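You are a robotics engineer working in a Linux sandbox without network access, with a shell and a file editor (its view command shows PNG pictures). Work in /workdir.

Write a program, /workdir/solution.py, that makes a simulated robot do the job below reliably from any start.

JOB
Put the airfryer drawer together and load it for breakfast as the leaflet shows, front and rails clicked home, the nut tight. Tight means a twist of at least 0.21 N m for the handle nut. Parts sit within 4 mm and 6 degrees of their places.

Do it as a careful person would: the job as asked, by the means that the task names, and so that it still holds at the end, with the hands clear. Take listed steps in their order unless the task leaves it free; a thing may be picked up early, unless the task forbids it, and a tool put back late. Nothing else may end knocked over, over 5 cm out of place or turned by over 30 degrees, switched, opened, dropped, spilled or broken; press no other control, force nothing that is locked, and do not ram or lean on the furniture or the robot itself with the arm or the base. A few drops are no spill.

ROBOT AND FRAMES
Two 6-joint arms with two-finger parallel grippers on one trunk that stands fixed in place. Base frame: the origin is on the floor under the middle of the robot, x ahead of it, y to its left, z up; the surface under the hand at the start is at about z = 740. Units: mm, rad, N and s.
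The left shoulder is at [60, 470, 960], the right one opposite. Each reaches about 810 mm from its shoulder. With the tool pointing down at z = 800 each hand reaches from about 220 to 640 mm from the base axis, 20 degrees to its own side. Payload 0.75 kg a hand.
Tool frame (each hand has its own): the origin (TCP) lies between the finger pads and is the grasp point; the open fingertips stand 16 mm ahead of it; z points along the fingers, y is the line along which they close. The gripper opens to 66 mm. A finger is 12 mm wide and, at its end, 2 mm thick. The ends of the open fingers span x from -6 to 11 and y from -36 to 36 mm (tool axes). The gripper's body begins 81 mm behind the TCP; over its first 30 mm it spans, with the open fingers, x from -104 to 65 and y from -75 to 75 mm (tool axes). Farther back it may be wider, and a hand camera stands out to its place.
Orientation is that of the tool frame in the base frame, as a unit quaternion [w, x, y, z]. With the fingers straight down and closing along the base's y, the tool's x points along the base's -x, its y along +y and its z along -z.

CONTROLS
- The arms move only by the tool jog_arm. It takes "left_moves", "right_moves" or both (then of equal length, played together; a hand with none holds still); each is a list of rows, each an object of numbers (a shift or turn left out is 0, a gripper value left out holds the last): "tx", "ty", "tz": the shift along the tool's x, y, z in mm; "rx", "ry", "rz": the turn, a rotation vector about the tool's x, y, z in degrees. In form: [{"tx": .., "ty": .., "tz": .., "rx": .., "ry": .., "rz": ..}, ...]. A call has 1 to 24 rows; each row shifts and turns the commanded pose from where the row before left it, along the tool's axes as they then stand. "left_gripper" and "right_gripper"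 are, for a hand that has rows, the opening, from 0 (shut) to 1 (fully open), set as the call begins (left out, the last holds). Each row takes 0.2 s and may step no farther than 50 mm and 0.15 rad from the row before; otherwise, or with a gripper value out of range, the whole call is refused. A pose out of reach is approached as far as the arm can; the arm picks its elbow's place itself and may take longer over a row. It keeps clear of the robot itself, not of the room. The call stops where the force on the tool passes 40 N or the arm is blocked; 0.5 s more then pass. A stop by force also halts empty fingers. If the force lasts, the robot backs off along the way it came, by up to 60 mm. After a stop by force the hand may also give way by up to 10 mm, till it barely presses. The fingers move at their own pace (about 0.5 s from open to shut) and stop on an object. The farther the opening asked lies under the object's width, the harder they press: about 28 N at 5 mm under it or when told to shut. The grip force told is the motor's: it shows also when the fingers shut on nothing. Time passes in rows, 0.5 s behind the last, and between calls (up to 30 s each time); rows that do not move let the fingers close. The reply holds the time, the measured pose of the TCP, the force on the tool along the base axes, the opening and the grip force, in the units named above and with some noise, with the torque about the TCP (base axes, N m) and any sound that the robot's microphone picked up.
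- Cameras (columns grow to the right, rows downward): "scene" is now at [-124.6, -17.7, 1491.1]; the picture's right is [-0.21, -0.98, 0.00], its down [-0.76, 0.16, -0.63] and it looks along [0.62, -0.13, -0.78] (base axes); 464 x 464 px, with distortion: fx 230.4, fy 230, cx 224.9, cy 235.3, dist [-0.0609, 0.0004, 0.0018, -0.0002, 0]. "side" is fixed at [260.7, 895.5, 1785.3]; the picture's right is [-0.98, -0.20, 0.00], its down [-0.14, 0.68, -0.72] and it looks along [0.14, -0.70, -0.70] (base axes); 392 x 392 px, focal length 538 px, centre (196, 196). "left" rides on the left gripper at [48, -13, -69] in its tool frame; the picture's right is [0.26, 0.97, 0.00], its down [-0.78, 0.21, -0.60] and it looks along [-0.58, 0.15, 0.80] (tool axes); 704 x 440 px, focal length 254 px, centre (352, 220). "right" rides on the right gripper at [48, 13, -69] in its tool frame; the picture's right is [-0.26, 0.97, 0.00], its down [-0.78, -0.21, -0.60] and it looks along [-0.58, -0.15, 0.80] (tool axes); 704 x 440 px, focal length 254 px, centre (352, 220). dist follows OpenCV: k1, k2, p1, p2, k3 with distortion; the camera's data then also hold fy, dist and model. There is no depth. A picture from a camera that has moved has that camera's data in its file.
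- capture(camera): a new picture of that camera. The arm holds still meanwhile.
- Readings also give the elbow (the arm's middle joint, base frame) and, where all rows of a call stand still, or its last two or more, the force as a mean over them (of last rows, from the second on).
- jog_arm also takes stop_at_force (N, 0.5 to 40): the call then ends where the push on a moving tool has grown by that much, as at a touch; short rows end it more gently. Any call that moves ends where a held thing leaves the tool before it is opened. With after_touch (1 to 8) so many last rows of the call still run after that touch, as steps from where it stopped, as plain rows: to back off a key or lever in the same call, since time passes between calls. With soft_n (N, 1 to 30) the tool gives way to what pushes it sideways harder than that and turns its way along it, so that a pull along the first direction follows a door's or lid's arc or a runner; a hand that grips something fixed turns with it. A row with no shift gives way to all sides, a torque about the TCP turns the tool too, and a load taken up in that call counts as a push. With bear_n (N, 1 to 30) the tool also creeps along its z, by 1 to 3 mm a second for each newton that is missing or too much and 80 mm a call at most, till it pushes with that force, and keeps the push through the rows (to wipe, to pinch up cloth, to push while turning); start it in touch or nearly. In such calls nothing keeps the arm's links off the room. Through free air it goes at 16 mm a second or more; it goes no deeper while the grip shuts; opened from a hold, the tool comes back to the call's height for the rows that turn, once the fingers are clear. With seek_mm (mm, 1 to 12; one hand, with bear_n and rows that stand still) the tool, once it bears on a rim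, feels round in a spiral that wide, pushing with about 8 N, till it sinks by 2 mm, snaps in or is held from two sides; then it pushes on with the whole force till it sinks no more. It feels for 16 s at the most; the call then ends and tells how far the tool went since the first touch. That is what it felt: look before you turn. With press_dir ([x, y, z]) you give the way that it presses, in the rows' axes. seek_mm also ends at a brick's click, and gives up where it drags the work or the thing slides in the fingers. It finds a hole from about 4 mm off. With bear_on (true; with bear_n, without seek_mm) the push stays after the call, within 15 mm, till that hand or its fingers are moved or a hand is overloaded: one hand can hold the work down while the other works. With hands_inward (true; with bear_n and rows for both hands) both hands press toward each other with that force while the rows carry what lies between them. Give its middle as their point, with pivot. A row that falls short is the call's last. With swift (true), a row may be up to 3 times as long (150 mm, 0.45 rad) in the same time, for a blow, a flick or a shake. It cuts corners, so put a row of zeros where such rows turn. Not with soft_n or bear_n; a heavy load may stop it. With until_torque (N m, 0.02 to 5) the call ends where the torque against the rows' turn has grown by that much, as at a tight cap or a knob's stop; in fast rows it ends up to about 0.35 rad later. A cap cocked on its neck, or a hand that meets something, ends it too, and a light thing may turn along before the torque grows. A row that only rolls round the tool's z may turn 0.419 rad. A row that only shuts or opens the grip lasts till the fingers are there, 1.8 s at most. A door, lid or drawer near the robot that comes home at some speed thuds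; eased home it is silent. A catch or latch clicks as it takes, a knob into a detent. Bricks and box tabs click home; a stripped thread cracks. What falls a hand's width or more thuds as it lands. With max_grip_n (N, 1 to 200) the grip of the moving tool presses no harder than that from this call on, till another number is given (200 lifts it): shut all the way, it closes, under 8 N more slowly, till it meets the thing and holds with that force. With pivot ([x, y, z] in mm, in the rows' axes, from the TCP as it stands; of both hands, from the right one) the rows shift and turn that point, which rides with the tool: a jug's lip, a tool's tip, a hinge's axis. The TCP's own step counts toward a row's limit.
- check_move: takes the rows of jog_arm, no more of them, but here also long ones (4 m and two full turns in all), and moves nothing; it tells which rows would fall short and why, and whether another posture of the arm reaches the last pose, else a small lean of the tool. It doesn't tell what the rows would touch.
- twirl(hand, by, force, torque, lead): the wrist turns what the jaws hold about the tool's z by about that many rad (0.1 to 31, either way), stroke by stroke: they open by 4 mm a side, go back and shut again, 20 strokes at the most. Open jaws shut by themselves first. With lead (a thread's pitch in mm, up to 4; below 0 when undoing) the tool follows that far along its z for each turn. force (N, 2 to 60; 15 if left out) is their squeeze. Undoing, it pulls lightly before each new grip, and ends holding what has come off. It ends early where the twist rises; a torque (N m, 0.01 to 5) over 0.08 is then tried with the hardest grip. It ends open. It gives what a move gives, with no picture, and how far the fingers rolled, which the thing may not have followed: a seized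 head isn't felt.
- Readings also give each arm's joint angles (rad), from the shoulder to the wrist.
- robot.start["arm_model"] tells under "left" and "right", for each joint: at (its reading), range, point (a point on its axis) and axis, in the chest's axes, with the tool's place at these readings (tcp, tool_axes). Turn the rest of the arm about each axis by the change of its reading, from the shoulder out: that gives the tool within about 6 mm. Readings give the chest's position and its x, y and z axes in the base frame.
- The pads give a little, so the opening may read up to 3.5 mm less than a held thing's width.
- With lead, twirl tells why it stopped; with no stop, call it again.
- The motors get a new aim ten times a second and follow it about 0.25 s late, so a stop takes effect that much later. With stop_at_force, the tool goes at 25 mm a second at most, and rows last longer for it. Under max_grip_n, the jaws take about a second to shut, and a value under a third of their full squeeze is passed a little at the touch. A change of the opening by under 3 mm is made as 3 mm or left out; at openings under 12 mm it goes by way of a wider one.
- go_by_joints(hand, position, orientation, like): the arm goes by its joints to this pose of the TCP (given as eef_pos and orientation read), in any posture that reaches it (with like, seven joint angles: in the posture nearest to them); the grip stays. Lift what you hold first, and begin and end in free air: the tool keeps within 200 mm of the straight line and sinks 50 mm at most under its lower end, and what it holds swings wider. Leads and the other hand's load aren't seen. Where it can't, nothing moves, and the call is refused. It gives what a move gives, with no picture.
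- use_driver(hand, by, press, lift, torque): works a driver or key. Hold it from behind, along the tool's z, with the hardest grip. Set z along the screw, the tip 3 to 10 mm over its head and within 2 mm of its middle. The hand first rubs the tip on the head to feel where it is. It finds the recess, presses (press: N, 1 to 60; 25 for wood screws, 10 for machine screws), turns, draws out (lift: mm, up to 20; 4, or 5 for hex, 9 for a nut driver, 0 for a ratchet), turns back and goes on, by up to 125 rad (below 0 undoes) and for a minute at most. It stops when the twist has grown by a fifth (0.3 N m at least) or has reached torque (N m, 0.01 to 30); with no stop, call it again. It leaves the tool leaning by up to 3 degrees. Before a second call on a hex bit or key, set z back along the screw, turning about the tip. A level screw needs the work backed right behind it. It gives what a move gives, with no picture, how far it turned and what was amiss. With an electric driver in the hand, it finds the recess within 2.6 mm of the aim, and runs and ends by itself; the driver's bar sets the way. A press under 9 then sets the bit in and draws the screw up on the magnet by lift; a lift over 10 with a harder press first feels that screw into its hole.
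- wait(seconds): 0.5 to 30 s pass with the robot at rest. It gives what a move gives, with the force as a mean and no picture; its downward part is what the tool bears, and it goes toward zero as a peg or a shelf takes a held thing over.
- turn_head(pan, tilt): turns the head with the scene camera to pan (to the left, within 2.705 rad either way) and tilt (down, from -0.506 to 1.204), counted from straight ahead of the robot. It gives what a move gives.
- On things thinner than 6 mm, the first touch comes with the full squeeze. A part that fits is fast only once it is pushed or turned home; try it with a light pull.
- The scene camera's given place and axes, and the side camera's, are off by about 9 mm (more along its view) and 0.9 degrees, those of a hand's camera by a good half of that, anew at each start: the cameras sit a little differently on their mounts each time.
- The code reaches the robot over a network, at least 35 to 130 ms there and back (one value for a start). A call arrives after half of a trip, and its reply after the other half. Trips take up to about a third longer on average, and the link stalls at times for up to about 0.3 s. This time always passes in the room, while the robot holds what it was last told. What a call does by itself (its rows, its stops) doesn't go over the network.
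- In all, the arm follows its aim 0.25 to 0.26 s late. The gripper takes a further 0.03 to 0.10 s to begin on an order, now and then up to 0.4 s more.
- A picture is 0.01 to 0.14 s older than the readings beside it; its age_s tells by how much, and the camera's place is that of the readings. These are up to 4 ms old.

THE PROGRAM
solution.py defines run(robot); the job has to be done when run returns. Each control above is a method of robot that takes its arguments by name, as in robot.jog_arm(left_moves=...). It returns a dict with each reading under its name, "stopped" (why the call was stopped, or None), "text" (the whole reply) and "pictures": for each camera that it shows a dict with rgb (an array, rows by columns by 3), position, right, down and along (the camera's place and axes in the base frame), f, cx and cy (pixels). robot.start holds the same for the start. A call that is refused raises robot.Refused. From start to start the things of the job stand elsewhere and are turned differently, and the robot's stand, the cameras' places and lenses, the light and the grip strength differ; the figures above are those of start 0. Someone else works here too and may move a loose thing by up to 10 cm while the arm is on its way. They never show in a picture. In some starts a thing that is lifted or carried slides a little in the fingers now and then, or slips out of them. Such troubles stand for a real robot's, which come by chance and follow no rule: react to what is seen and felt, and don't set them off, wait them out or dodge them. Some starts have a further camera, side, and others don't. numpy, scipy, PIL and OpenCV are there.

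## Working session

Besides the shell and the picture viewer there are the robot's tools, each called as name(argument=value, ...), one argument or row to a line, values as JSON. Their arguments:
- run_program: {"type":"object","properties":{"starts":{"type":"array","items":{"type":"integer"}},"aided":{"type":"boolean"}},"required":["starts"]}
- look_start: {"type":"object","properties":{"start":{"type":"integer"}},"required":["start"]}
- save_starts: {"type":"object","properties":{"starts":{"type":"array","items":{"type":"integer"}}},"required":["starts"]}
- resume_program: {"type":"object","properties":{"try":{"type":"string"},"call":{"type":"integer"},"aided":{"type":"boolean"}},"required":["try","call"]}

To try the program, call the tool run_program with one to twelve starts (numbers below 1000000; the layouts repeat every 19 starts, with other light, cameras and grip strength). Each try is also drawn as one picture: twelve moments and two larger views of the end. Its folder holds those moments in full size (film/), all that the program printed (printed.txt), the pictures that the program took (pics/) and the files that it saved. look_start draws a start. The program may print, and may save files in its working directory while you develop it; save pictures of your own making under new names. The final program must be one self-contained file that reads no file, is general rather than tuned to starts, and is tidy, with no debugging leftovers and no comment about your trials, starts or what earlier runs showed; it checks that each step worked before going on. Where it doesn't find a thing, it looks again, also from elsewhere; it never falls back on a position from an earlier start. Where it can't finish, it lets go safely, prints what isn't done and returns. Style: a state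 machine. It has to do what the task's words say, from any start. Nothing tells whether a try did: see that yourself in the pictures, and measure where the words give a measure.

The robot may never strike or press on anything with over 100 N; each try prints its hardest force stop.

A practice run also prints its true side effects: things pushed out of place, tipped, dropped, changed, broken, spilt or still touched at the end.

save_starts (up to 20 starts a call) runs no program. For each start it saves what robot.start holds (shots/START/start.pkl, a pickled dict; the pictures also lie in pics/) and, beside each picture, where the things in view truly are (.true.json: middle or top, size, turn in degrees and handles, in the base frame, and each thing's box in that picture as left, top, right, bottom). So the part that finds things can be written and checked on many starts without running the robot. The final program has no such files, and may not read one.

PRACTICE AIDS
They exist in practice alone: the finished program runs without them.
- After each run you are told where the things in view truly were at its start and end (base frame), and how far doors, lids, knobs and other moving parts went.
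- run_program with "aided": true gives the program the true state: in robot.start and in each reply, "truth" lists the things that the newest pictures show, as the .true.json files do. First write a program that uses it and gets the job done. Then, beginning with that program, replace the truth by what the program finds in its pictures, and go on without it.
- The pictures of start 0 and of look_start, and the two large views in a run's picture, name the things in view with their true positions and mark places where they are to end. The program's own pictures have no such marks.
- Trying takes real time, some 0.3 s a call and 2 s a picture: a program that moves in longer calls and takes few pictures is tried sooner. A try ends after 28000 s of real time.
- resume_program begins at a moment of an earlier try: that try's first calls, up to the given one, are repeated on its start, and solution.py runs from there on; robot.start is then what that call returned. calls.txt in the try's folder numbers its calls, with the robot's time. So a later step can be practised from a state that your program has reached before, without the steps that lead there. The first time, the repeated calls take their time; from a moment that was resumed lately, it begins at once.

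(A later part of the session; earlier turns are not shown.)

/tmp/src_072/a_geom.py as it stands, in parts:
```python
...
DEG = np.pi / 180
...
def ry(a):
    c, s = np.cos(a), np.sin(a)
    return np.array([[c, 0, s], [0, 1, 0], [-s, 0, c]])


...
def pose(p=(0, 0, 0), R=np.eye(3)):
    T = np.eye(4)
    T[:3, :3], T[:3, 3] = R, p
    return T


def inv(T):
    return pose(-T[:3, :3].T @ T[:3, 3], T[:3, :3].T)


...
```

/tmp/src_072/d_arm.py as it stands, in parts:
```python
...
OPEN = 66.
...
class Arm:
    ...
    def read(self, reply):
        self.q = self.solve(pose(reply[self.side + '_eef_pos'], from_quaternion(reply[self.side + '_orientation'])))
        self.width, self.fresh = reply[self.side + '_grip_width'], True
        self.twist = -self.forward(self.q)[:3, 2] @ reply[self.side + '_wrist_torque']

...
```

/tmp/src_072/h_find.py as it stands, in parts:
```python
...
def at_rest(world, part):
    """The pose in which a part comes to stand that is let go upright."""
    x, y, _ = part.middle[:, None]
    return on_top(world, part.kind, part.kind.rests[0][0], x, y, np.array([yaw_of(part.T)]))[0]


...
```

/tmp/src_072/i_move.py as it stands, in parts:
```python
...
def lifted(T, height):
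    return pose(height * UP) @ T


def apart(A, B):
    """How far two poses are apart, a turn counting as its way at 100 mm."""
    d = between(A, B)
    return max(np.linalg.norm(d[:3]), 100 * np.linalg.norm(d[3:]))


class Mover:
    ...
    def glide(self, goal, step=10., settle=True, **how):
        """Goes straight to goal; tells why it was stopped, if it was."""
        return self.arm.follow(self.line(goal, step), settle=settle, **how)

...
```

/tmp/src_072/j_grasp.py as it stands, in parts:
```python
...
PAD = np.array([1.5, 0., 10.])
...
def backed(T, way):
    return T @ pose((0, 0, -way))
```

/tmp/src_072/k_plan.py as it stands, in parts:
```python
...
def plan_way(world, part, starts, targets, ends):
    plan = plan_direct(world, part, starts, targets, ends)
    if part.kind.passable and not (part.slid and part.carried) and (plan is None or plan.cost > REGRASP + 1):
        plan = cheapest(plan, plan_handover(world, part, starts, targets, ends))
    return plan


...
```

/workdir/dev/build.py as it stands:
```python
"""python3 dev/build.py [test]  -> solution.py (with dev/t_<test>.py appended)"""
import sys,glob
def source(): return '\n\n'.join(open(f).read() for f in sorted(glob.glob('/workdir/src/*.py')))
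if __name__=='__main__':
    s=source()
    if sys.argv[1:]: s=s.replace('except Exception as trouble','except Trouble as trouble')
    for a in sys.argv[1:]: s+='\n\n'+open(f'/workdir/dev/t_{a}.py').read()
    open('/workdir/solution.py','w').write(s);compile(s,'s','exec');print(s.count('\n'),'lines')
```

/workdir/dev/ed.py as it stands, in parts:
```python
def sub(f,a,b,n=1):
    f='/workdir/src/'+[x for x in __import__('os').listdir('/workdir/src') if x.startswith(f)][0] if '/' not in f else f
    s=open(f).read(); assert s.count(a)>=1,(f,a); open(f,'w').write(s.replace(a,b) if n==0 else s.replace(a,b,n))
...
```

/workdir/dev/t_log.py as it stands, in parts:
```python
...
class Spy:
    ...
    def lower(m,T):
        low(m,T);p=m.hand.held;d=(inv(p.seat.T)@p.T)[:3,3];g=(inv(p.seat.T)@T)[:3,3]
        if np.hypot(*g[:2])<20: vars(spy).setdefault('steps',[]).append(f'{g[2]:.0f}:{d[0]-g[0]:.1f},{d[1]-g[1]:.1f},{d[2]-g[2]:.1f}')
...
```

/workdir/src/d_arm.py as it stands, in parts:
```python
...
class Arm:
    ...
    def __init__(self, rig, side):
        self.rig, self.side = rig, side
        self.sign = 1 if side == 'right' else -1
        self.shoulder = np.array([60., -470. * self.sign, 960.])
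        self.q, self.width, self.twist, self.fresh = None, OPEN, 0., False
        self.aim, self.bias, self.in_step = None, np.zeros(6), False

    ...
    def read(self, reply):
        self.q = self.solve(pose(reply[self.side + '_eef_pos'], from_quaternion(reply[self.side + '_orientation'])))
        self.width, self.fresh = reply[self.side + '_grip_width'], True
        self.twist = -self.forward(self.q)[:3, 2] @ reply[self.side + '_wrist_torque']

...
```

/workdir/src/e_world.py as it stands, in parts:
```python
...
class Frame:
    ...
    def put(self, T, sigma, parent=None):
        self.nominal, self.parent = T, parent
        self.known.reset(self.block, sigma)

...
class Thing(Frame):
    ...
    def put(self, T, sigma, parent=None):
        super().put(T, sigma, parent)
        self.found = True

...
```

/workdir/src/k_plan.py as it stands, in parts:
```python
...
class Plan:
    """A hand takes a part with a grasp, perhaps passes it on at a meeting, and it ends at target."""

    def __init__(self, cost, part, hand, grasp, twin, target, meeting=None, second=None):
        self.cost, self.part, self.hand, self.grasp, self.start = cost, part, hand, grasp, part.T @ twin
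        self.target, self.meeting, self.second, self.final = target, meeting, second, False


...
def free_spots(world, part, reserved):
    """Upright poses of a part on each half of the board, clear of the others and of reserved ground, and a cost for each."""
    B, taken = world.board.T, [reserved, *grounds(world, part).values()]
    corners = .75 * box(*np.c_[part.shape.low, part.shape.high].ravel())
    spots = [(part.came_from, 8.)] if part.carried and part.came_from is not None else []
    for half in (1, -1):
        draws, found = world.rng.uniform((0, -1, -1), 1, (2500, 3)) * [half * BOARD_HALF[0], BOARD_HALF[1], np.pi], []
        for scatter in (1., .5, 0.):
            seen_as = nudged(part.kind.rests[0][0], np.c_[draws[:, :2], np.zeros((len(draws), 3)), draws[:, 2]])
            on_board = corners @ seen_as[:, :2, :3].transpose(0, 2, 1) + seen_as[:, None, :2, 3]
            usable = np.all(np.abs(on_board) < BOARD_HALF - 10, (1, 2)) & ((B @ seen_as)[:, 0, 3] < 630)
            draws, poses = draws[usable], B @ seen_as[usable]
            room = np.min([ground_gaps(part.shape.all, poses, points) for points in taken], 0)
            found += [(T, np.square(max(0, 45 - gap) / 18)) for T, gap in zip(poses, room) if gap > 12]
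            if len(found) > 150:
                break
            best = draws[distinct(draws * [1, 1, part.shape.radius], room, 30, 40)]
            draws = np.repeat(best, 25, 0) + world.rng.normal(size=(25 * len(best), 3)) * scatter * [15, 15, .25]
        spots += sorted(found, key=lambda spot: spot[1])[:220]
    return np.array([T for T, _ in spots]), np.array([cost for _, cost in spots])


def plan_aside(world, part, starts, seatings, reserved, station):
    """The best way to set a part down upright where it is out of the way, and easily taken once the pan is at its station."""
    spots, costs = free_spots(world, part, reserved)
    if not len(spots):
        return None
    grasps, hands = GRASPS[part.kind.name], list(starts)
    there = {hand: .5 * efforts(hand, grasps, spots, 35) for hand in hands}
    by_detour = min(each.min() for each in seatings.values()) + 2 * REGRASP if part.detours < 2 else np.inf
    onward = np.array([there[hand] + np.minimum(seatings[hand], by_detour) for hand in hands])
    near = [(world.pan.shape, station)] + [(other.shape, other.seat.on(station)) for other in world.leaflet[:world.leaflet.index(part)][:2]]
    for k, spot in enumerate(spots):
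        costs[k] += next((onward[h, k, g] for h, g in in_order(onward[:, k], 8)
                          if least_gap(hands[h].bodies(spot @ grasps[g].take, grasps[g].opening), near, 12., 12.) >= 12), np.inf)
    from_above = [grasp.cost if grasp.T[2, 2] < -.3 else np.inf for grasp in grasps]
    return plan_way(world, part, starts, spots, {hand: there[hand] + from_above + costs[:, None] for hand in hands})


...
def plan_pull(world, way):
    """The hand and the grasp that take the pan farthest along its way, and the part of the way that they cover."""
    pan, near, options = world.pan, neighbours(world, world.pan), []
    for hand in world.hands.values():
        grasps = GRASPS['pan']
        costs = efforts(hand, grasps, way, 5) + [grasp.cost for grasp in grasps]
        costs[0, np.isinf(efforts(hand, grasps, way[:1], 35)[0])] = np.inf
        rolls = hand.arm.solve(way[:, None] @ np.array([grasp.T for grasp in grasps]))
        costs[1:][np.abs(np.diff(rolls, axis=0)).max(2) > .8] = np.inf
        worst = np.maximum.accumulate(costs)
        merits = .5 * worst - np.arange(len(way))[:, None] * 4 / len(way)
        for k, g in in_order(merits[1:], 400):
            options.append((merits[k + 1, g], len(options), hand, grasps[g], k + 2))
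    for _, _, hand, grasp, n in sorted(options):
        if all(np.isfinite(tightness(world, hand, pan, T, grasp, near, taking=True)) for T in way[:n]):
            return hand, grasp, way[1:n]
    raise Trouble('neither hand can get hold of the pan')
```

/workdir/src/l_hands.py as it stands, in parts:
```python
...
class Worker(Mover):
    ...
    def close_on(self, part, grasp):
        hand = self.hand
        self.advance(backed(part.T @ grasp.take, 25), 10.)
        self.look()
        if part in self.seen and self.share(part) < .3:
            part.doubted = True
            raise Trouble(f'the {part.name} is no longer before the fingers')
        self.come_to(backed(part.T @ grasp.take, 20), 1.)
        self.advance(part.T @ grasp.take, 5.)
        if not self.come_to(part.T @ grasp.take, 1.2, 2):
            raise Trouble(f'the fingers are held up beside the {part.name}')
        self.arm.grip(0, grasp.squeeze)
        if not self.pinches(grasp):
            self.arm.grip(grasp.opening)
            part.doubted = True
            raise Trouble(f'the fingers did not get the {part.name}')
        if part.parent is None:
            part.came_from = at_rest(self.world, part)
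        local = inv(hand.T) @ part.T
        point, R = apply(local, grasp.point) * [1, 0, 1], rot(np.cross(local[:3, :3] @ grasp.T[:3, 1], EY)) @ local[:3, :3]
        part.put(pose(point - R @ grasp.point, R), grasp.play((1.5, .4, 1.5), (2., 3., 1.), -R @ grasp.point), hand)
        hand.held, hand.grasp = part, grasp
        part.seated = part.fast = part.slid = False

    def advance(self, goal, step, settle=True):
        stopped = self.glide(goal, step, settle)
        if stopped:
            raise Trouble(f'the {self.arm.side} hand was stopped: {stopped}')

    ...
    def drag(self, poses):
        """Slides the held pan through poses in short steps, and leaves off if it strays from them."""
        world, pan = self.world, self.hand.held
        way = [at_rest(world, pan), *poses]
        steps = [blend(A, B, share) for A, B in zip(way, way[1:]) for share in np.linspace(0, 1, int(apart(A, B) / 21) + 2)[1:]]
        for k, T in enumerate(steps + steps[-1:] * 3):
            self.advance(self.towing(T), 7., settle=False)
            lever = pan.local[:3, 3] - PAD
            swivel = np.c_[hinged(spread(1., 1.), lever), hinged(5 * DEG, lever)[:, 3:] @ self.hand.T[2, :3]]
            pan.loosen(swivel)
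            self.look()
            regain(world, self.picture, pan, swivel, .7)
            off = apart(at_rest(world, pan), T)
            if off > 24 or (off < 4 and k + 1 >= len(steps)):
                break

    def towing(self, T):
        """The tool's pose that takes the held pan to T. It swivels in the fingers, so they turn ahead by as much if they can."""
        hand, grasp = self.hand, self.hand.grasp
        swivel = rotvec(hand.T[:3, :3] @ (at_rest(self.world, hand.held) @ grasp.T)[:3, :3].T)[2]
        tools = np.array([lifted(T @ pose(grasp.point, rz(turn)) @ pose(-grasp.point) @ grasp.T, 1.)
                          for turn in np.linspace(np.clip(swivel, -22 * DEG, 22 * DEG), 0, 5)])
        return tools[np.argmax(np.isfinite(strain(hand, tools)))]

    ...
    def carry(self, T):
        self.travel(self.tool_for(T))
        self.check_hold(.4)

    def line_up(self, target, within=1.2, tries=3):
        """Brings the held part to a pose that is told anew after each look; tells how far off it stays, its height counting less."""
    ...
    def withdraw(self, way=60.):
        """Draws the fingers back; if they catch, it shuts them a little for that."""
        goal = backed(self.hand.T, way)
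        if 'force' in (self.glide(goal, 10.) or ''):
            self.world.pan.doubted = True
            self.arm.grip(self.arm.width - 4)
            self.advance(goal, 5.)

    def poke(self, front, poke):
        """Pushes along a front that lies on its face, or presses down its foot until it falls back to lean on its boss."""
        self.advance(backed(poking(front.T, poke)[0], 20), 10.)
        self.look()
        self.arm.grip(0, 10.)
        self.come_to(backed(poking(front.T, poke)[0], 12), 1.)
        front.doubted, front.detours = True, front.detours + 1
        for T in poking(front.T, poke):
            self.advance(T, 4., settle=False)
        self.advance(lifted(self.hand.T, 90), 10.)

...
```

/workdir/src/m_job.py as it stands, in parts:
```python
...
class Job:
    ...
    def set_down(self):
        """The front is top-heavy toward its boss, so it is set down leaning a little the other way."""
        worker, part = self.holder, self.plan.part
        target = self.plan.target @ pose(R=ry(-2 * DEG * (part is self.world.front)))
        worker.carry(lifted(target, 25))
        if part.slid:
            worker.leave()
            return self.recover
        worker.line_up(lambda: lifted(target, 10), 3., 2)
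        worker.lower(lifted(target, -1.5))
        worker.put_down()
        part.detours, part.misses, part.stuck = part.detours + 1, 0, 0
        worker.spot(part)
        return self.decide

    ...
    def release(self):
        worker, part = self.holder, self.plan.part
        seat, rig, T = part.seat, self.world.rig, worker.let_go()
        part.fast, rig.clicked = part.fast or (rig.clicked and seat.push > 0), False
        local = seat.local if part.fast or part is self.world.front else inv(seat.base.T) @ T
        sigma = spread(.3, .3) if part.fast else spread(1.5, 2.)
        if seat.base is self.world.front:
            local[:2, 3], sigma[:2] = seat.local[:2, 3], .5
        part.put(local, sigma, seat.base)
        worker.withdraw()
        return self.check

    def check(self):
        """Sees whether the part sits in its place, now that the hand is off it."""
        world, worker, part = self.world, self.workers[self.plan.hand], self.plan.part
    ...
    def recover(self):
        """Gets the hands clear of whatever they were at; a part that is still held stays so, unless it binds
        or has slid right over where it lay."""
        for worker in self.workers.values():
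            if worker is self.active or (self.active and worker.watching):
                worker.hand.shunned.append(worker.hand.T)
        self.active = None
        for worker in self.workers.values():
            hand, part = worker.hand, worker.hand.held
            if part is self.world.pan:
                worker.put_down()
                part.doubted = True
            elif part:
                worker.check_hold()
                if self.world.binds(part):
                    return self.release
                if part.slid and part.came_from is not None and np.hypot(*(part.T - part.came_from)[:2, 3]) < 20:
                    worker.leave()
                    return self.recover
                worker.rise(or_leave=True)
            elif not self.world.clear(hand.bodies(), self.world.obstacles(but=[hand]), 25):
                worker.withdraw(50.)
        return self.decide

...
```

```bash
cd /workdir/dev; export OMP_NUM_THREADS=1 OPENBLAS_NUM_THREADS=1 PYTHONPATH=.:$PYTHONPATH; sed -n 76,104p ../src/c_parts.py; cat > tmp.py <<'E'
import glob,re,pickle,numpy as np,os
def load(d):
    f=open(d+'/log.pk','rb');L=[]
    while True:
        try: e=pickle.load(f);L.append((e[0],e[1],e[2],{k:v for k,v in e[3].items() if k!='pictures'}))
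        except Exception: return L
for d in sorted(glob.glob('/workdir/runs/0[67]*'))+sorted(glob.glob('/workdir/runs/05[2-6]*')):
    if not os.path.exists(d+'/trace.txt'): continue
    T=open(d+'/trace.txt').read().splitlines();L=None
    for k,l in enumerate(T):
        if '== release' in l and any('front:' in x and 'grip' in x for x in T[k-3:k]):
            g=[x for x in T[k-3:k] if 'grip' in x][-1]
            if 'w19' not in g and 'w18' not in g and 'w20' not in g: continue
            n=int(l[1:l.index(']')]);L=L or {e[0]:e for e in load(d)}
            def pan(n): return [np.array(x['centre']) for x in L[n][3].get('truth',[]) if x['name']=='fryer pan']
            if n+2 not in L or not pan(n) or not pan(n+2): continue
            side='right' if 'right_moves' in L[n+1][2] else 'left'
            print(os.path.basename(d)[:3],d[-4:],n,re.sub(' +',' ',g[g.index('grip'):]),'w',L[n+1][3][side+'_grip_width'],'pan',pan(n+2)[0]-pan(n)[0],'Fz',L[n+1][3][side+'_wrist_force'][2],L[n+2][3][side+'_wrist_force'][2],flush=True)
E
timeout 500 python3 tmp.py > /tmp/rel.txt; wc -l /tmp/rel.txt; sed 's/\[ /[/g' /tmp/rel.txt | awk '{print}' | cut -c1-130 | head -100
```

```text
    """The finger on the side k of the tool's y, with the grip shut."""
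    def section(z, x0, x1, inner, outer):
        return [(x, k * y, z) for x in (x0, x1) for y in (inner, outer)]
    s = Shape().block(section(16, -3.4, 6.4, 0, 1.8) + section(-28, -19, 15.3, 4.3, 21))
    s.block(section(-28, -19, 15.3, 4.3, 21) + section(-40, -24, 21, 5, 32) + section(-81, -32, 24, 7, 42))
    return s.done()


def wrist_shape():
    s = Shape(10.).block(box(-104, 65, -75, 75, -111, -81)).block(box(-50, 50, -55, 55, -230, -111))
    s.block([(x, y, z) for x, z in ((-45, -100), (-106, -96), (-118, -118), (-72, -140), (-45, -134)) for y in (-24, 24)])
    return s.block(box(32, 66, -30, 30, -85, -62)).done()


FINGERS = {k: finger_shape(k) for k in (1, -1)}
WRIST = wrist_shape()
FOREARM_SHAPE = Shape(25.).block(box(-38, 38, -38, 38, -30, 320)).done()


def hand_bodies(T, width):
    return [(FINGERS[k], T @ pose((0, k * width / 2, 0))) for k in (1, -1)] + [(WRIST, T)]


# Straight edges of a finger as its camera sees them: two ends, and the way from the dark side to the light one.
FINGER_EDGES = np.array([[(6.4, .05, 16), (-3.4, .05, 16), (0, 0, 1)],
                         [(-4.02, .21, 14), (-19.67, 4.48, -30), (-1, 0, 0)],
                         [(6.86, 2.66, 14), (14.69, 19.72, -25), (1, 0, 0)],
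                         [(.78, 2.21, -5), (6.51, 4.86, -33), (1, 0, 0)],
                         [(-1.05, 2.24, -5), (-9.85, 4.59, -30), (-1, 0, 0)]])
102 /tmp/rel.txt
065 1001 221 grip [-1.4 -0.1 0.7] rot[1.4 -2. 0.4] w19.5 w 25.6 pan [0. 0. 0.] Fz -0.5 -1.9
065 1007 234 grip [2. -0.3 1.2] rot[-0.9 -1.7 -0.3] w19.6 w 31.5 pan [0.  0. -1.] Fz -0.8 -1.5
065 1010 333 grip [-0.9 -0.3 -0.5] rot[-1.8 0.7 -0.1] w19.5 w 34.4 pan [0. 0. 0.] Fz -1.2 -1.3
065 1011 171 grip [-0.7 -0.3 0.2] rot[-2.3 -0.7 0. ] w19.5 w 31.5 pan [0. 0. 0.] Fz -1.6 -0.8
065 t323 215 grip [0.2 -0.4 1. ] rot[-1.7 -1.4 -0.2] w19.6 w 31.5 pan [0. 0. 0.] Fz 0.4 -1.6
065 t403 206 grip [-0.1 -0.1 -0.4] rot[-1.5 -1.1 0.1] w19.6 w 34.6 pan [0. 0. 0.] Fz -0.1 -1.8
065 t413 225 grip [-0.3 -0.5 -0.3] rot[-3.8 -3.4 0.1] w19.8 w 31.7 pan [0.  0. -1.] Fz -0.8 -0.1
065 t413 250 grip [0.2 0.1 -1. ] rot[-0.7 -1.4 0.4] w19.6 w 34.5 pan [0. 0. 0.] Fz 0.0 -1.5
065 t419 184 grip [3.5 -0.1 -1.2] rot[-3.3 -0.6 0.3] w19.5 w 34.5 pan [0. 0. 0.] Fz -1.8 0.1
065 t419 210 grip [-1. -0.1 -0.4] rot[-0.5 -3.6 0.4] w19.5 w 34.5 pan [0. 0. 0.] Fz -0.9 -2.9
065 t427 279 grip [0.3 -0.5 -0.1] rot[-2.4 -1.5 -0.2] w19.7 w 31.7 pan [0. 0. 0.] Fz -0.4 -1.9
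065 t437 230 grip [2.1 -0.3 -0.3] rot[-4.2 -2.8 0.3] w19.8 w 32.1 pan [0. 0. 0.] Fz -3.2 -3.4
065 t441 174 grip [-0.1 -0.1 0.9] rot[-0.6 -1. 0.2] w19.6 w 31.5 pan [0. 0. 0.] Fz -0.6 -1.0
065 t456 219 grip [0.6 -0.1 0.6] rot[-0.9 -1.6 0.4] w19.3 w 31.5 pan [0. 0. 0.] Fz -1.2 -1.3
066 1010 258 grip [0. -0.4 0.4] rot[-1.3 -3.1 -0.1] w19.4 w 25.4 pan [0.  0. -1.] Fz -2.3 -0.7
066 1011 178 grip [-0.2 -0.4 -0.4] rot[-2.1 -1.4 0.3] w19.5 w 31.5 pan [0. 0. 0.] Fz 1.0 -0.4
066 t413 204 grip [1.3 0. 0.8] rot[-0. -4.5 -0.2] w19.6 w 25.5 pan [0. 0. 0.] Fz -1.6 -2.4
066 t419 241 grip [1.5 -0.1 0.5] rot[-0.3 -4.6 -0.2] w19.5 w 25.5 pan [0. 0. 0.] Fz -2.5 0.3
066 t437 216 grip [-0.6 -0.1 1.6] rot[-0. -2.5 -0.1] w19.4 w 25.4 pan [0. 0. 0.] Fz -1.4 -4.4
066 t439 329 grip [1.4 -0.6 1.1] rot[-3.2 -3. 0.4] w19.7 w 31.8 pan [-1.  0.  0.] Fz -0.5 -1.0
066 t459 261 grip [0.2 -0.2 1. ] rot[-1.3 -2.8 -0.6] w19.7 w 31.6 pan [0. 0. 0.] Fz -2.3 0.0
066 t460 170 grip [0.2 -0.2 -2.2] rot[-2.4 -0.6 0.7] w19.7 w 34.6 pan [0. 0. 0.] Fz -1.5 -1.4
066 t461 212 grip [-1.5 -0.2 0.9] rot[0.2 1.5 -0.2] w19.5 w 25.5 pan [0. 0. 0.] Fz -0.5 -1.8
066 t462 224 grip [0.3 0.1 0.7] rot[0.3 -1.5 -0. ] w19.4 w 25.5 pan [0. 0. 0.] Fz 0.1 1.4
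066 t463 254 grip [0.6 -0. -2.4] rot[-0.5 -1.7 -0.1] w19.4 w 34.3 pan [0. 0. 0.] Fz -0.5 -3.5
066 t464 189 grip [4.3 -0.1 0.4] rot[-0.9 -2.9 -0. ] w19.4 w 25.4 pan [0. 0. 0.] Fz -1.4 -3.2
068 1012 182 grip [-1.2 -0.2 0.5] rot[-0.3 -1.3 -0.2] w19.5 w 25.4 pan [0. 0. 0.] Fz -0.4 -0.2
068 1018 190 grip [1.3 0. 0.8] rot[1. -2.4 -0. ] w19.5 w 31.4 pan [0. 0. 0.] Fz -1.7 -3.1
068 t214 232 grip [1.4 0.1 2.1] rot[1.6 0.9 0. ] w19.4 w 25.7 pan [0. 0. 0.] Fz -2.0 -0.3
068 t313 292 grip [0.9 -0.4 0.2] rot[-2. -1. 0.2] w19.7 w 31.6 pan [0. 0. 0.] Fz -0.6 0.4
068 t403 191 grip [-0.5 -0.1 -0.2] rot[-1.4 0.4 0.3] w19.6 w 31.5 pan [0. 0. 0.] Fz -0.6 -1.9
068 t430 153 grip [-1.6 -0.2 0.1] rot[-0.1 -1.6 -0. ] w19.3 w 34.4 pan [0.  0. -1.] Fz 0.0 -0.8
071 t500 224 grip [0.4 -0.1 0.9] rot[0.1 -2.3 -0.1] w19.4 w 25.5 pan [0.  0. -1.] Fz -1.3 -0.5
071 t501 286 grip [-0.6 -0. 0.9] rot[-0.6 1. -0.1] w19.2 w 31.4 pan [0. 0. 0.] Fz -0.1 1.6
071 t502 208 grip [0.9 -0.1 -1.4] rot[-0.5 -0.3 0.3] w19.5 w 34.4 pan [0. 0. 0.] Fz -1.2 -2.3
071 t503 258 grip [0.2 -0.2 1.2] rot[-0.9 -1.7 0.2] w19.5 w 31.6 pan [0. 0. 0.] Fz -0.9 -0.3
071 t504 211 grip [0.8 0.7 -1.2] rot[1.2 -0.1 0.2] w19.6 w 25.6 pan [0.  0. -1.] Fz -1.8 -1.6
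071 t505 191 grip [0.1 -0.1 -0.2] rot[0.8 -1.6 -0.1] w19.6 w 34.5 pan [0. 0. 0.] Fz -0.9 0.2
071 t506 177 grip [0.4 -0.1 1.4] rot[-0.7 -1.6 0. ] w19.4 w 25.2 pan [-3. -4. -1.] Fz 1.3 -1.7
071 t507 270 grip [0.2 -0.1 1.3] rot[-1.1 -0.6 0.2] w19.5 w 25.4 pan [0. 0. 0.] Fz -2.3 -1.7
071 t508 224 grip [-1.6 -0.1 -0.1] rot[-1.6 0.3 0.2] w19.5 w 31.5 pan [0. 0. 0.] Fz -0.1 -0.2
071 t509 240 grip [-1. -0.1 0.3] rot[-0.2 -1.6 0.2] w19.5 w 31.7 pan [0.  0. -1.] Fz -1.7 0.1
071 t510 307 grip [-0.4 0.2 1. ] rot[-0.3 -0.9 -0.3] w19.4 w 25.4 pan [0. 0. 0.] Fz -2.7 0.0
071 t511 230 grip [-0.2 -0.4 1.1] rot[-2.1 -0.3 0.1] w19.5 w 25.4 pan [0. 0. 0.] Fz -1.8 -1.5
072 t512 183 grip [1. 0.1 -1. ] rot[1.2 -2.9 -0.2] w19.4 w 34.6 pan [0. 0. 0.] Fz -1.2 1.0
072 t513 238 grip [0.2 -0.2 -0.1] rot[-1.7 -0.9 -0. ] w19.8 w 31.9 pan [0. 0. 0.] Fz -1.8 -1.4
072 t514 176 grip [0.8 -0.2 -2.9] rot[-0.2 -0.4 0.4] w19.3 w 34.4 pan [0.  0. -1.] Fz -1.1 1.1
072 t515 276 grip [0.8 -0.1 -0.4] rot[-0.6 -1.8 0.1] w19.3 w 34.4 pan [0. 0. 0.] Fz -1.6 0.8
072 t516 257 grip [0.8 -0. 0.5] rot[-0.8 -1.5 -0. ] w19.4 w 31.7 pan [0. 0. 0.] Fz -1.6 -1.3
072 t517 179 grip [-0.5 -0.1 0.3] rot[-1.7 -1.1 -0. ] w19.6 w 31.5 pan [0. 0. 0.] Fz -1.0 -1.7
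072 t518 173 grip [-0.9 -0.1 -0.2] rot[0.2 -1. 0.2] w19.5 w 34.5 pan [0. 0. 0.] Fz -1.0 -2.8
072 t529 237 grip [1.1 0.3 -0. ] rot[0.3 -2.3 -0. ] w19.6 w 25.6 pan [0.  0. -1.] Fz -1.4 -0.9
072 t531 164 grip [1.1 -0.1 -2.9] rot[-0.9 -1. 0.3] w19.5 w 34.5 pan [0. 0. 0.] Fz -1.6 -1.7
072 t533 205 grip [1.3 0.1 1.2] rot[0.4 -1.6 -0.2] w19.5 w 25.3 pan [-10. -13.  33.] Fz -2.9 -11.4
072 t549 252 grip [0.3 -0.3 -0.2] rot[-2.4 0.5 0.5] w19.8 w 26.2 pan [0. 0. 0.] Fz -1.2 -2.0
072 t568 195 grip [-0.4 -0.4 1.5] rot[-1.4 -3.5 -0.1] w19.6 w 25.6 pan [0. 0. 0.] Fz -1.8 -0.8
052 t400 171 grip [0.2 -0.5 -0.5] rot[-4.2 -1.8 0.1] w20.2 w 31.4 pan [-1.  0.  0.] Fz -0.8 0.1
052 t411 212 grip [-0.6 -0.2 0.8] rot[-0.4 -1.8 -0.3] w19.6 w 25.5 pan [0. 0. 0.] Fz 0.3 -1.6
052 t412 266 grip [1.8 0.3 0.9] rot[1.4 -0.7 0.2] w19.5 w 25.5 pan [0.  0. -1.] Fz -1.0 -0.3
052 t413 249 grip [1.7 -0.7 3.3] rot[-3.5 -2.9 -0.2] w19.8 w 25.3 pan [-20.  -3.  16.] Fz -4.9 -6.0
052 t413 277 grip [0.5 -0.1 -0.4] rot[-0.9 -1.1 0.9] w19.6 w 25.5 pan [0. 0. 0.] Fz -1.1 -1.3
052 t414 210 grip [1. -0.2 -0.7] rot[-0.2 0.8 -0.1] w19.6 w 34.8 pan [0. 0. 0.] Fz 4.1 -0.5
052 t416 243 grip [-0.7 -0.2 0.3] rot[-1.3 -1.7 -0.6] w19.5 w 31.4 pan [0. 0. 0.] Fz 3.2 -1.5
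052 t417 164 grip [1.1 -0.6 1. ] rot[-3.1 -0.2 0.1] w19.4 w 25.6 pan [0. 0. 0.] Fz -0.5 0.7
052 t418 187 grip [1.1 0. -0.3] rot[0.4 -0.9 -0.3] w19.4 w 25.3 pan [0. 0. 0.] Fz -0.6 -2.1
052 t419 322 grip [1.2 -0.9 2.2] rot[-3.8 -2.9 -1. ] w20.0 w 26.0 pan [0. 0. 0.] Fz -1.5 -0.2
052 t420 242 grip [-0.2 0. -0.1] rot[-0.2 -0.9 -0.1] w19.4 w 34.6 pan [0. 0. 0.] Fz 0.0 0.7
052 t421 286 grip [1.1 -0.4 0.9] rot[-1.7 -0.1 -0.1] w19.4 w 31.7 pan [0. 0. 0.] Fz -1.5 -0.1
052 t422 193 grip [-1.4 -0.2 0.4] rot[-2.3 1.3 0.2] w19.6 w 25.5 pan [0. 0. 0.] Fz -1.9 -2.9
053 t423 171 grip [0.7 -0.2 -0.5] rot[-0.8 0.8 0.1] w19.5 w 34.6 pan [0.  0. -1.] Fz -0.7 -2.3
053 t424 221 grip [0. -0.2 0.9] rot[-0.2 -1.8 -0.3] w19.5 w 34.7 pan [0. 0. 0.] Fz -0.4 -0.6
053 t425 290 grip [0.9 -0.4 1. ] rot[-1.7 -3. -0.4] w19.6 w 34.6 pan [0. 0. 0.] Fz 0.0 -3.7
053 t426 204 grip [-0.8 -0.5 1.3] rot[-1.5 -1.2 -0.3] w19.3 w 34.4 pan [0. 0. 0.] Fz -2.2 1.8
053 t427 301 grip [-0.9 -1.4 1.6] rot[-8.4 -1.6 -0.6] w20.8 w 31.8 pan [0. 0. 0.] Fz -0.5 -2.0
053 t428 185 grip [1.8 -0.3 1. ] rot[-1.4 -1. 0.1] w19.3 w 34.5 pan [0. 0. 0.] Fz -0.2 -1.3
053 t429 303 grip [2.5 -0.7 1.3] rot[-4. -5.1 -0.2] w20.0 w 32.2 pan [0. 0. 0.] Fz -2.0 0.1
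053 t431 371 grip [0.3 -0. 0.1] rot[-0.8 -0.3 0.1] w19.5 w 34.5 pan [0. 0. 0.] Fz -1.1 0.3
053 t432 195 grip [0.8 -0. 1. ] rot[0.1 -1.1 -0.1] w19.4 w 34.4 pan [0. 0. 0.] Fz -0.8 1.3
053 t434 325 grip [-0.9 0.1 0.9] rot[1. 0.6 0.2] w19.5 w 34.6 pan [0. 0. 0.] Fz -1.0 -3.0
053 t436 151 grip [-1.8 -0.2 -0.7] rot[-0.9 -0.4 0.3] w19.4 w 37.2 pan [0. 0. 0.] Fz 4.0 -0.1
054 t424 228 grip [0. 0.1 0.4] rot[-0.2 -1.4 0.3] w19.5 w 34.7 pan [0. 0. 0.] Fz -2.0 -3.1
054 t429 202 grip [1.9 -0.2 0.7] rot[0.1 -1.1 -0.3] w19.3 w 34.5 pan [0. 0. 0.] Fz -0.7 -0.1
054 t430 177 grip [-2.1 0. 0.8] rot[0.4 -1.7 -0.6] w19.3 w 34.4 pan [0. 0. 0.] Fz -3.1 0.7
054 t437 321 grip [2.5 -0. -0.9] rot[-5. -10.3 1.3] w19.6 w 34.6 pan [0. 0. 0.] Fz -1.9 -1.2
054 t439 256 grip [-1.4 0.1 0.3] rot[0.8 -2.3 0. ] w19.4 w 34.4 pan [0. 0. 0.] Fz -0.5 -0.7
054 t441 250 grip [-1.1 -0.2 0.9] rot[-1. -5.4 -0.5] w19.6 w 34.6 pan [0. 0. 0.] Fz -1.1 -0.7
054 t442 184 grip [-1.2 -0.6 0.7] rot[-2.8 -0.2 -0.4] w19.4 w 25.6 pan [0. 0. 0.] Fz -1.1 -2.1
054 t444 257 grip [-0.1 -0.4 1. ] rot[-2.7 -1.7 0.3] w19.5 w 34.7 pan [0. 0. 0.] Fz 0.6 -3.0
054 t448 193 grip [1.5 -0.4 0.1] rot[-1.9 0. -0.4] w19.7 w 34.6 pan [0. 0. 0.] Fz 3.6 -1.7
054 t451 225 grip [1.6 -0.6 1.4] rot[-4.2 -2.8 0. ] w19.7 w 32.1 pan [0. 0. 0.] Fz -1.6 0.7
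054 t453 329 grip [-0.9 -0. 0.9] rot[-0.4 -0.3 0.1] w19.4 w 34.6 pan [0. 0. 0.] Fz -2.2 -0.5
056 t424 192 grip [0.8 0.1 0.7] rot[-0.1 -0.6 0. ] w19.5 w 31.6 pan [0. 0. 0.] Fz -0.9 0.4
056 t429 205 grip [1.2 0. 1.6] rot[1. -1.3 -0.4] w19.6 w 25.3 pan [0. 0. 0.] Fz 6.0 -1.1
056 t437 222 grip [0. -0.3 0.4] rot[-3.6 -0.9 -0. ] w19.6 w 25.9 pan [0. 0. 0.] Fz -1.9 -2.9
056 t439 269 grip [2.5 -0.3 0.9] rot[-3.5 0.3 0.1] w19.5 w 31.7 pan [0. 0. 0.] Fz -2.1 -1.0
056 t444 269 grip [3.8 0.2 3. ] rot[0.7 0.3 -0. ] w19.5 w 25.4 pan [-4. -7. 29.] Fz 1.7 -14.3
056 t454 208 grip [-0.7 -0.4 1. ] rot[-3.1 -1.9 0. ] w19.6 w 31.5 pan [0. 0. 0.] Fz -2.3 -1.6
056 t455 165 grip [0.7 -0.2 0.5] rot[-0. -1.5 -0.3] w19.6 w 31.7 pan [0. 0. 0.] Fz -2.1 -2.7
056 t456 229 grip [-0.4 -0.4 0.3] rot[-1.8 0.6 -0.3] w19.6 w 31.5 pan [0. 0. 0.] Fz -2.0 -0.7
056 t457 236 grip [0.2 0.1 0.5] rot[0. -0.6 -0. ] w19.6 w 25.5 pan [0. 0. 0.] Fz -1.3 1.3
```

```bash
cd /workdir/dev; export OMP_NUM_THREADS=1 OPENBLAS_NUM_THREADS=1 PYTHONPATH=.:$PYTHONPATH; cat ed.py; sed -n 90,200p t_log.py; cat > tmp.py <<'E'
from ed import *
sub('k_',"self.target, self.meeting, self.second, self.final = target, meeting, second, False","self.target, self.meeting, self.second, self.final, self.spot = target, meeting, second, False, None")
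sub('k_','''    """A hand takes a part with a grasp, perhaps passes it on at a meeting, and it ends at target."""''','''    """A hand takes a part with a grasp, perhaps passes it on at a meeting, and it ends at target: its seat, or a spot
    that is noted in the board's frame."""''')
sub('k_',"spots = [(part.came_from, 8.)]","spots = [(B @ part.came_from, 8.)]")
sub('k_',"""    return plan_way(world, part, starts, spots, {hand: there[hand] + from_above + costs[:, None] for hand in hands})
""","""    plan = plan_way(world, part, starts, spots, {hand: there[hand] + from_above + costs[:, None] for hand in hands})
    if plan:
        plan.spot = inv(world.board.T) @ plan.target
    return plan
""")
sub('l_',"part.came_from = at_rest(self.world, part)","part.came_from = inv(self.world.board.T) @ at_rest(self.world, part)")
sub('l_','''"""Slides the held pan through poses in short steps, and leaves off if it strays from them."""''','''"""Slides the held pan through poses in the board's frame in short steps, and leaves off if it strays from them."""''')
sub('l_',"way = [at_rest(world, pan), *poses]","way = [inv(world.board.T) @ at_rest(world, pan), *poses]")
sub('l_',"self.advance(self.towing(T), 7., settle=False)","self.advance(self.towing(world.board.T @ T), 7., settle=False)")
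sub('l_',"off = apart(at_rest(world, pan), T)","off = apart(at_rest(world, pan), world.board.T @ T)")
sub('k_',"            return hand, grasp, way[1:n]","            return hand, grasp, inv(world.board.T) @ way[1:n]")
sub('k_','''and the part of the way that they cover."""''','''and the part of it that they cover, in the board's frame."""''')
sub('m_',"""        worker, part = self.holder, self.plan.part
        target = self.plan.target @ pose(R=ry(-2 * DEG * (part is self.world.front)))
        worker.carry(lifted(target, 25))
""","""        worker, part, board = self.holder, self.plan.part, self.world.board
        spot = self.plan.spot @ pose(R=ry(-2 * DEG * (part is self.world.front)))
        worker.carry(lifted(board.T @ spot, 25))
""")
sub('m_',"""        worker.line_up(lambda: lifted(target, 10), 3., 2)
        worker.lower(lifted(target, -1.5))
""","""        worker.line_up(lambda: lifted(board.T @ spot, 10), 3., 2)
        worker.lower(lifted(board.T @ spot, -1.5))
""")
sub('m_',"""                if part.slid and part.came_from is not None and np.hypot(*(part.T - part.came_from)[:2, 3]) < 20:
""","""                if part.slid and part.came_from is not None and np.hypot(*(part.T - self.world.board.T @ part.came_from)[:2, 3]) < 20:
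""")
sub('d_',"self.q, self.width, self.twist, self.fresh = None, OPEN, 0., False","self.q, self.width, self.twist, self.weight, self.fresh = None, OPEN, 0., 0., False")
sub('d_',"self.width, self.fresh = reply[self.side + '_grip_width'], True","self.width, self.weight, self.fresh = reply[self.side + '_grip_width'], -reply[self.side + '_wrist_force'][2], True")
sub('l_','''    def poke(self, front, poke):''','''    def work_free(self):
        """Draws the fingers back from the front. A fingertip may be wedged behind it and take the drawer along;
        that is put back then, and the fingers are rocked out."""
        start, bias = self.hand.T, self.arm.bias.copy()
        self.withdraw()
        for _ in range(4):
            if self.arm.weight < 6.5:
                break
            self.world.pan.doubted, self.arm.bias = True, bias.copy()
            self.glide(start, 5.)
            for k in range(12):
                self.glide(backed(start, 2 + k) @ pose(PAD, ry((-1) ** k * 9 * DEG)) @ pose(-PAD), 10., settle=False)
                self.arm.bias = bias.copy()
            self.advance(backed(start, 60), 10.)

    def poke(self, front, poke):''')
sub('m_',"""        part.put(local, sigma, seat.base)
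        worker.withdraw()
""","""        part.put(local, sigma, seat.base)
        if part is self.world.front:
            worker.work_free()
        else:
            worker.withdraw()
""")
E
python3 tmp.py; echo "072_start533 205" > resume.txt; cat stop.txt; echo "spy.n>250 or job.troubles>=4" > stop.txt; python3 build.py log
```

```text
def sub(f,a,b,n=1):
    f='/workdir/src/'+[x for x in __import__('os').listdir('/workdir/src') if x.startswith(f)][0] if '/' not in f else f
    s=open(f).read(); assert s.count(a)>=1,(f,a); open(f,'w').write(s.replace(a,b) if n==0 else s.replace(a,b,n))
def between(f,a,b,new):
    f='/workdir/src/'+[x for x in __import__('os').listdir('/workdir/src') if x.startswith(f)][0] if '/' not in f else f
    s=open(f).read(); i=s.index(a); j=s.index(b,i+1) if b else len(s); open(f,'w').write(s[:i]+new+s[j:])
        if getattr(spy,'steps',None): spy.say('  sink',' '.join(spy.steps));spy.steps=[]
        tch(m,share)
    Worker.touched=touched
    old=globals()['vagueness']
    def vag(world,picture,part,base):
        v=old(world,picture,part,base)
        if picture.camera.parent.held: spy.say(f'  vagueness {v:.2f}')
        return v
    globals()['vagueness']=vag
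PLACES={'drawer front':[(121.3,0,52,0)],'drawer handle':[(168.5,0,64,0)],'handle nut':[(133,0,81,None)],'crisper plate':[(0,0,28.5,180)],'teal egg mould':[(-45,36,23.5,None),(45,-36,23.5,None)],'orange egg mould':[(45,36,23.5,None),(-45,-36,23.5,None)],'notched rail':[(0,78.5,79,180),(0,-78.5,79,180)],'sausage spit':[(x,-4.5,84,0) for x in(-60,-20,20,60)]}
def judge_truth(truth):
    pan=[t for t in truth if t['name']=='fryer pan']
    if not pan: return 'no pan'
    P=pose(np.array(pan[0]['centre'])-[0,0,41],rz(pan[0]['yaw']*DEG))@pose((-11.5,0,0));out=[];n=0;worst=0
    for t in truth:
        if t['name'] in PLACES:
            c=apply(inv(P),t['centre']);p=min(PLACES[t['name']],key=lambda p:np.linalg.norm(c-p[:3]));d=c-p[:3];n+=1
            dy=0 if p[3] is None else wrap(t['yaw']-pan[0]['yaw'],p[3] or 360);tl=t['tilt']*('spit' not in t['name']);worst=max(worst,np.linalg.norm(d))
            if np.linalg.norm(d)>2.9 or abs(dy)>4 or tl>3: out.append(f"{t['name'].split()[-1]}{np.round(d).astype(int)}y{dy:.0f}t{tl}")
    return f'{n}/14 seen, worst {worst:.1f} '+' '.join(out[:5])
def run(robot):
    n=0;until=None
    if robot.start.get('clock',0)>1:
        tag,n=open('/workdir/dev/resume.txt').read().split()[:2];n=int(n)
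        job=thaw(open(f'/workdir/runs/{tag}/state_{n}.pk','rb').read(),robot)
        try_seats(job.world);job.troubles=0
        for a in job.world.rig.arms.values():
            if a.side+'_eef_pos' in robot.start: a.read(robot.start)
    else: job=Job(robot)
    spy=Spy(job,n);instrument(spy);t0=time.time();stop=open('/workdir/dev/stop.txt').read().strip() if os.path.exists('/workdir/dev/stop.txt') else ''
    while job.state:
        name=job.state.__name__;before=job.troubles
        if not os.path.exists(f'state_{spy.n}.pk'): open(f'state_{spy.n}.pk','wb').write(freeze(job))
        if name not in('decide','deliver','run_down','pull_up'): spy.say(f'== {name}',tell_plan(job.plan) if name in('fetch',) else job.wanted().name if name=='search' else job.plan.part.name if name in('fit_in','set_down','hand_over','set_right') else '',f'({getattr(spy,"clock",0):.0f} s, real {time.time()-t0:.0f}, cpu {time.process_time():.0f})')
        if stop and eval(stop): break
        if os.path.exists('/workdir/dev/exp.py'):
            G=dict(globals());exec(open('/workdir/dev/exp.py').read(),G)
            if G['when'](job,name,spy):
                try: G['experiment'](job,spy)
                except Exception: print(traceback.format_exc()[-700:])
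                break
        try:
            out=io.StringIO()
            with contextlib.redirect_stdout(out): job.step()
            if out.getvalue(): spy.say('!!',out.getvalue().strip());print(f'[{spy.n}]',out.getvalue().strip()[:90])
        except Exception: spy.say(traceback.format_exc());print(traceback.format_exc()[-700:]);break
        if name=='check' or name=='inspect':
            for p in ([job.plan.part] if name=='check' else job.world.leaflet): spy.say('  sits',p.name,rel(p.T,p.seat.T))
    r=job.world.rig.call('capture',camera='scene')
    if 'truth' in r: print('JUDGE',judge_truth(r['truth']));spy.say('JUDGE',judge_truth(r['truth']))
    open('state_end.pk','wb').write(freeze(job))
    print(f'calls {spy.n} clock {getattr(spy,"clock",0):.0f} real {time.time()-t0:.0f} cpu {time.process_time():.0f} troubles {job.troubles}')
job.troubles>=9 or spy.n>2200
3261 lines
```

resume_program(
  try="072_start533",
  call=205,
  aided=true,
)

```text
start 533: the program ran to its end; ended at 413 s after 55 calls; force stops 0; side effects: fry handle is still touched; picture: runs/073_start533/film.png
truly, at the start (base frame, mm): fryer pan middle [545.0, -61.0, 789.0], turned -90.0 degrees; drawer handle middle [415.0, -230.0, 757.0], turned -90.0 degrees; crisper plate middle [559.0, 236.0, 773.0], turned 88.0 degrees; teal egg mould middle [330.0, 223.0, 768.0], turned 18.0 degrees; orange egg mould middle [330.0, 355.0, 768.0], turned 148.0 degrees; orange egg mould middle [406.0, 274.0, 768.0], turned -96.0 degrees; teal egg mould middle [504.0, 490.0, 760.0], turned 124.0 degrees; sausage spit middle [486.0, -355.0, 763.0], turned -90.0 degrees; sausage spit middle [486.0, -395.0, 763.0], turned -90.0 degrees; sausage spit middle [486.0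, -435.0, 763.0], turned -90.0 degrees; sausage spit middle [486.0, -475.0, 763.0], turned -90.0 degrees; drawer front middle [550.0, -254.0, 790.0], turned -90.0 degrees; handle nut middle [371.0, -212.0, 755.0], turned -100.0 degrees; notched rail middle [415.0, -50.0, 761.0], turned -90.0 degrees; notched rail middle [363.0, -50.0, 761.0], turned -90.0 degrees; white kitchen board middle [490.0, -70.0, 755.0], turned -90.0 degrees
truly, at the end (base frame, mm): fryer pan middle [445.0, -53.0, 789.0], turned -57.0 degrees; drawer handle middle [542.0, -178.0, 842.0], turned -59.0 degrees; crisper plate middle [559.0, 236.0, 773.0], turned 88.0 degrees; teal egg mould middle [330.0, 223.0, 768.0], turned 18.0 degrees; orange egg mould middle [330.0, 355.0, 768.0], turned 148.0 degrees; orange egg mould middle [406.0, 274.0, 768.0], turned -96.0 degrees; teal egg mould middle [504.0, 490.0, 760.0], turned 124.0 degrees; sausage spit middle [486.0, -355.0, 763.0], turned -90.0 degrees; sausage spit middle [486.0, -395.0, 763.0], turned -90.0 degrees; sausage spit middle [486.0, -435.0, 763.0], turned -90.0 degrees; sausage spit middle [486.0, -475.0, 763.0], turned -90.0 degrees; drawer front middle [505.0, -145.0, 801.0], turned -57.0 degrees; handle nut middle [371.0, -212.0, 755.0], turned -100.0 degrees; notched rail middle [344.0, -361.0, 761.0], turned -89.0 degrees; notched rail middle [623.0, -445.0, 761.0], turned -93.0 degrees; white kitchen board middle [490.0, -70.0, 755.0], turned -90.0 degrees
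JUDGE 14/14 seen, worst 479.9 handle[ 1 13 30]y-2t11 plate[-169  253   -4]y-35t0 mould[-238   18   -4]y0t0 mould[-348  162   -4]y0t0 mould[-239  181   -4]y0t0
calls 260 clock 413 real 89 cpu 15 troubles 0
```

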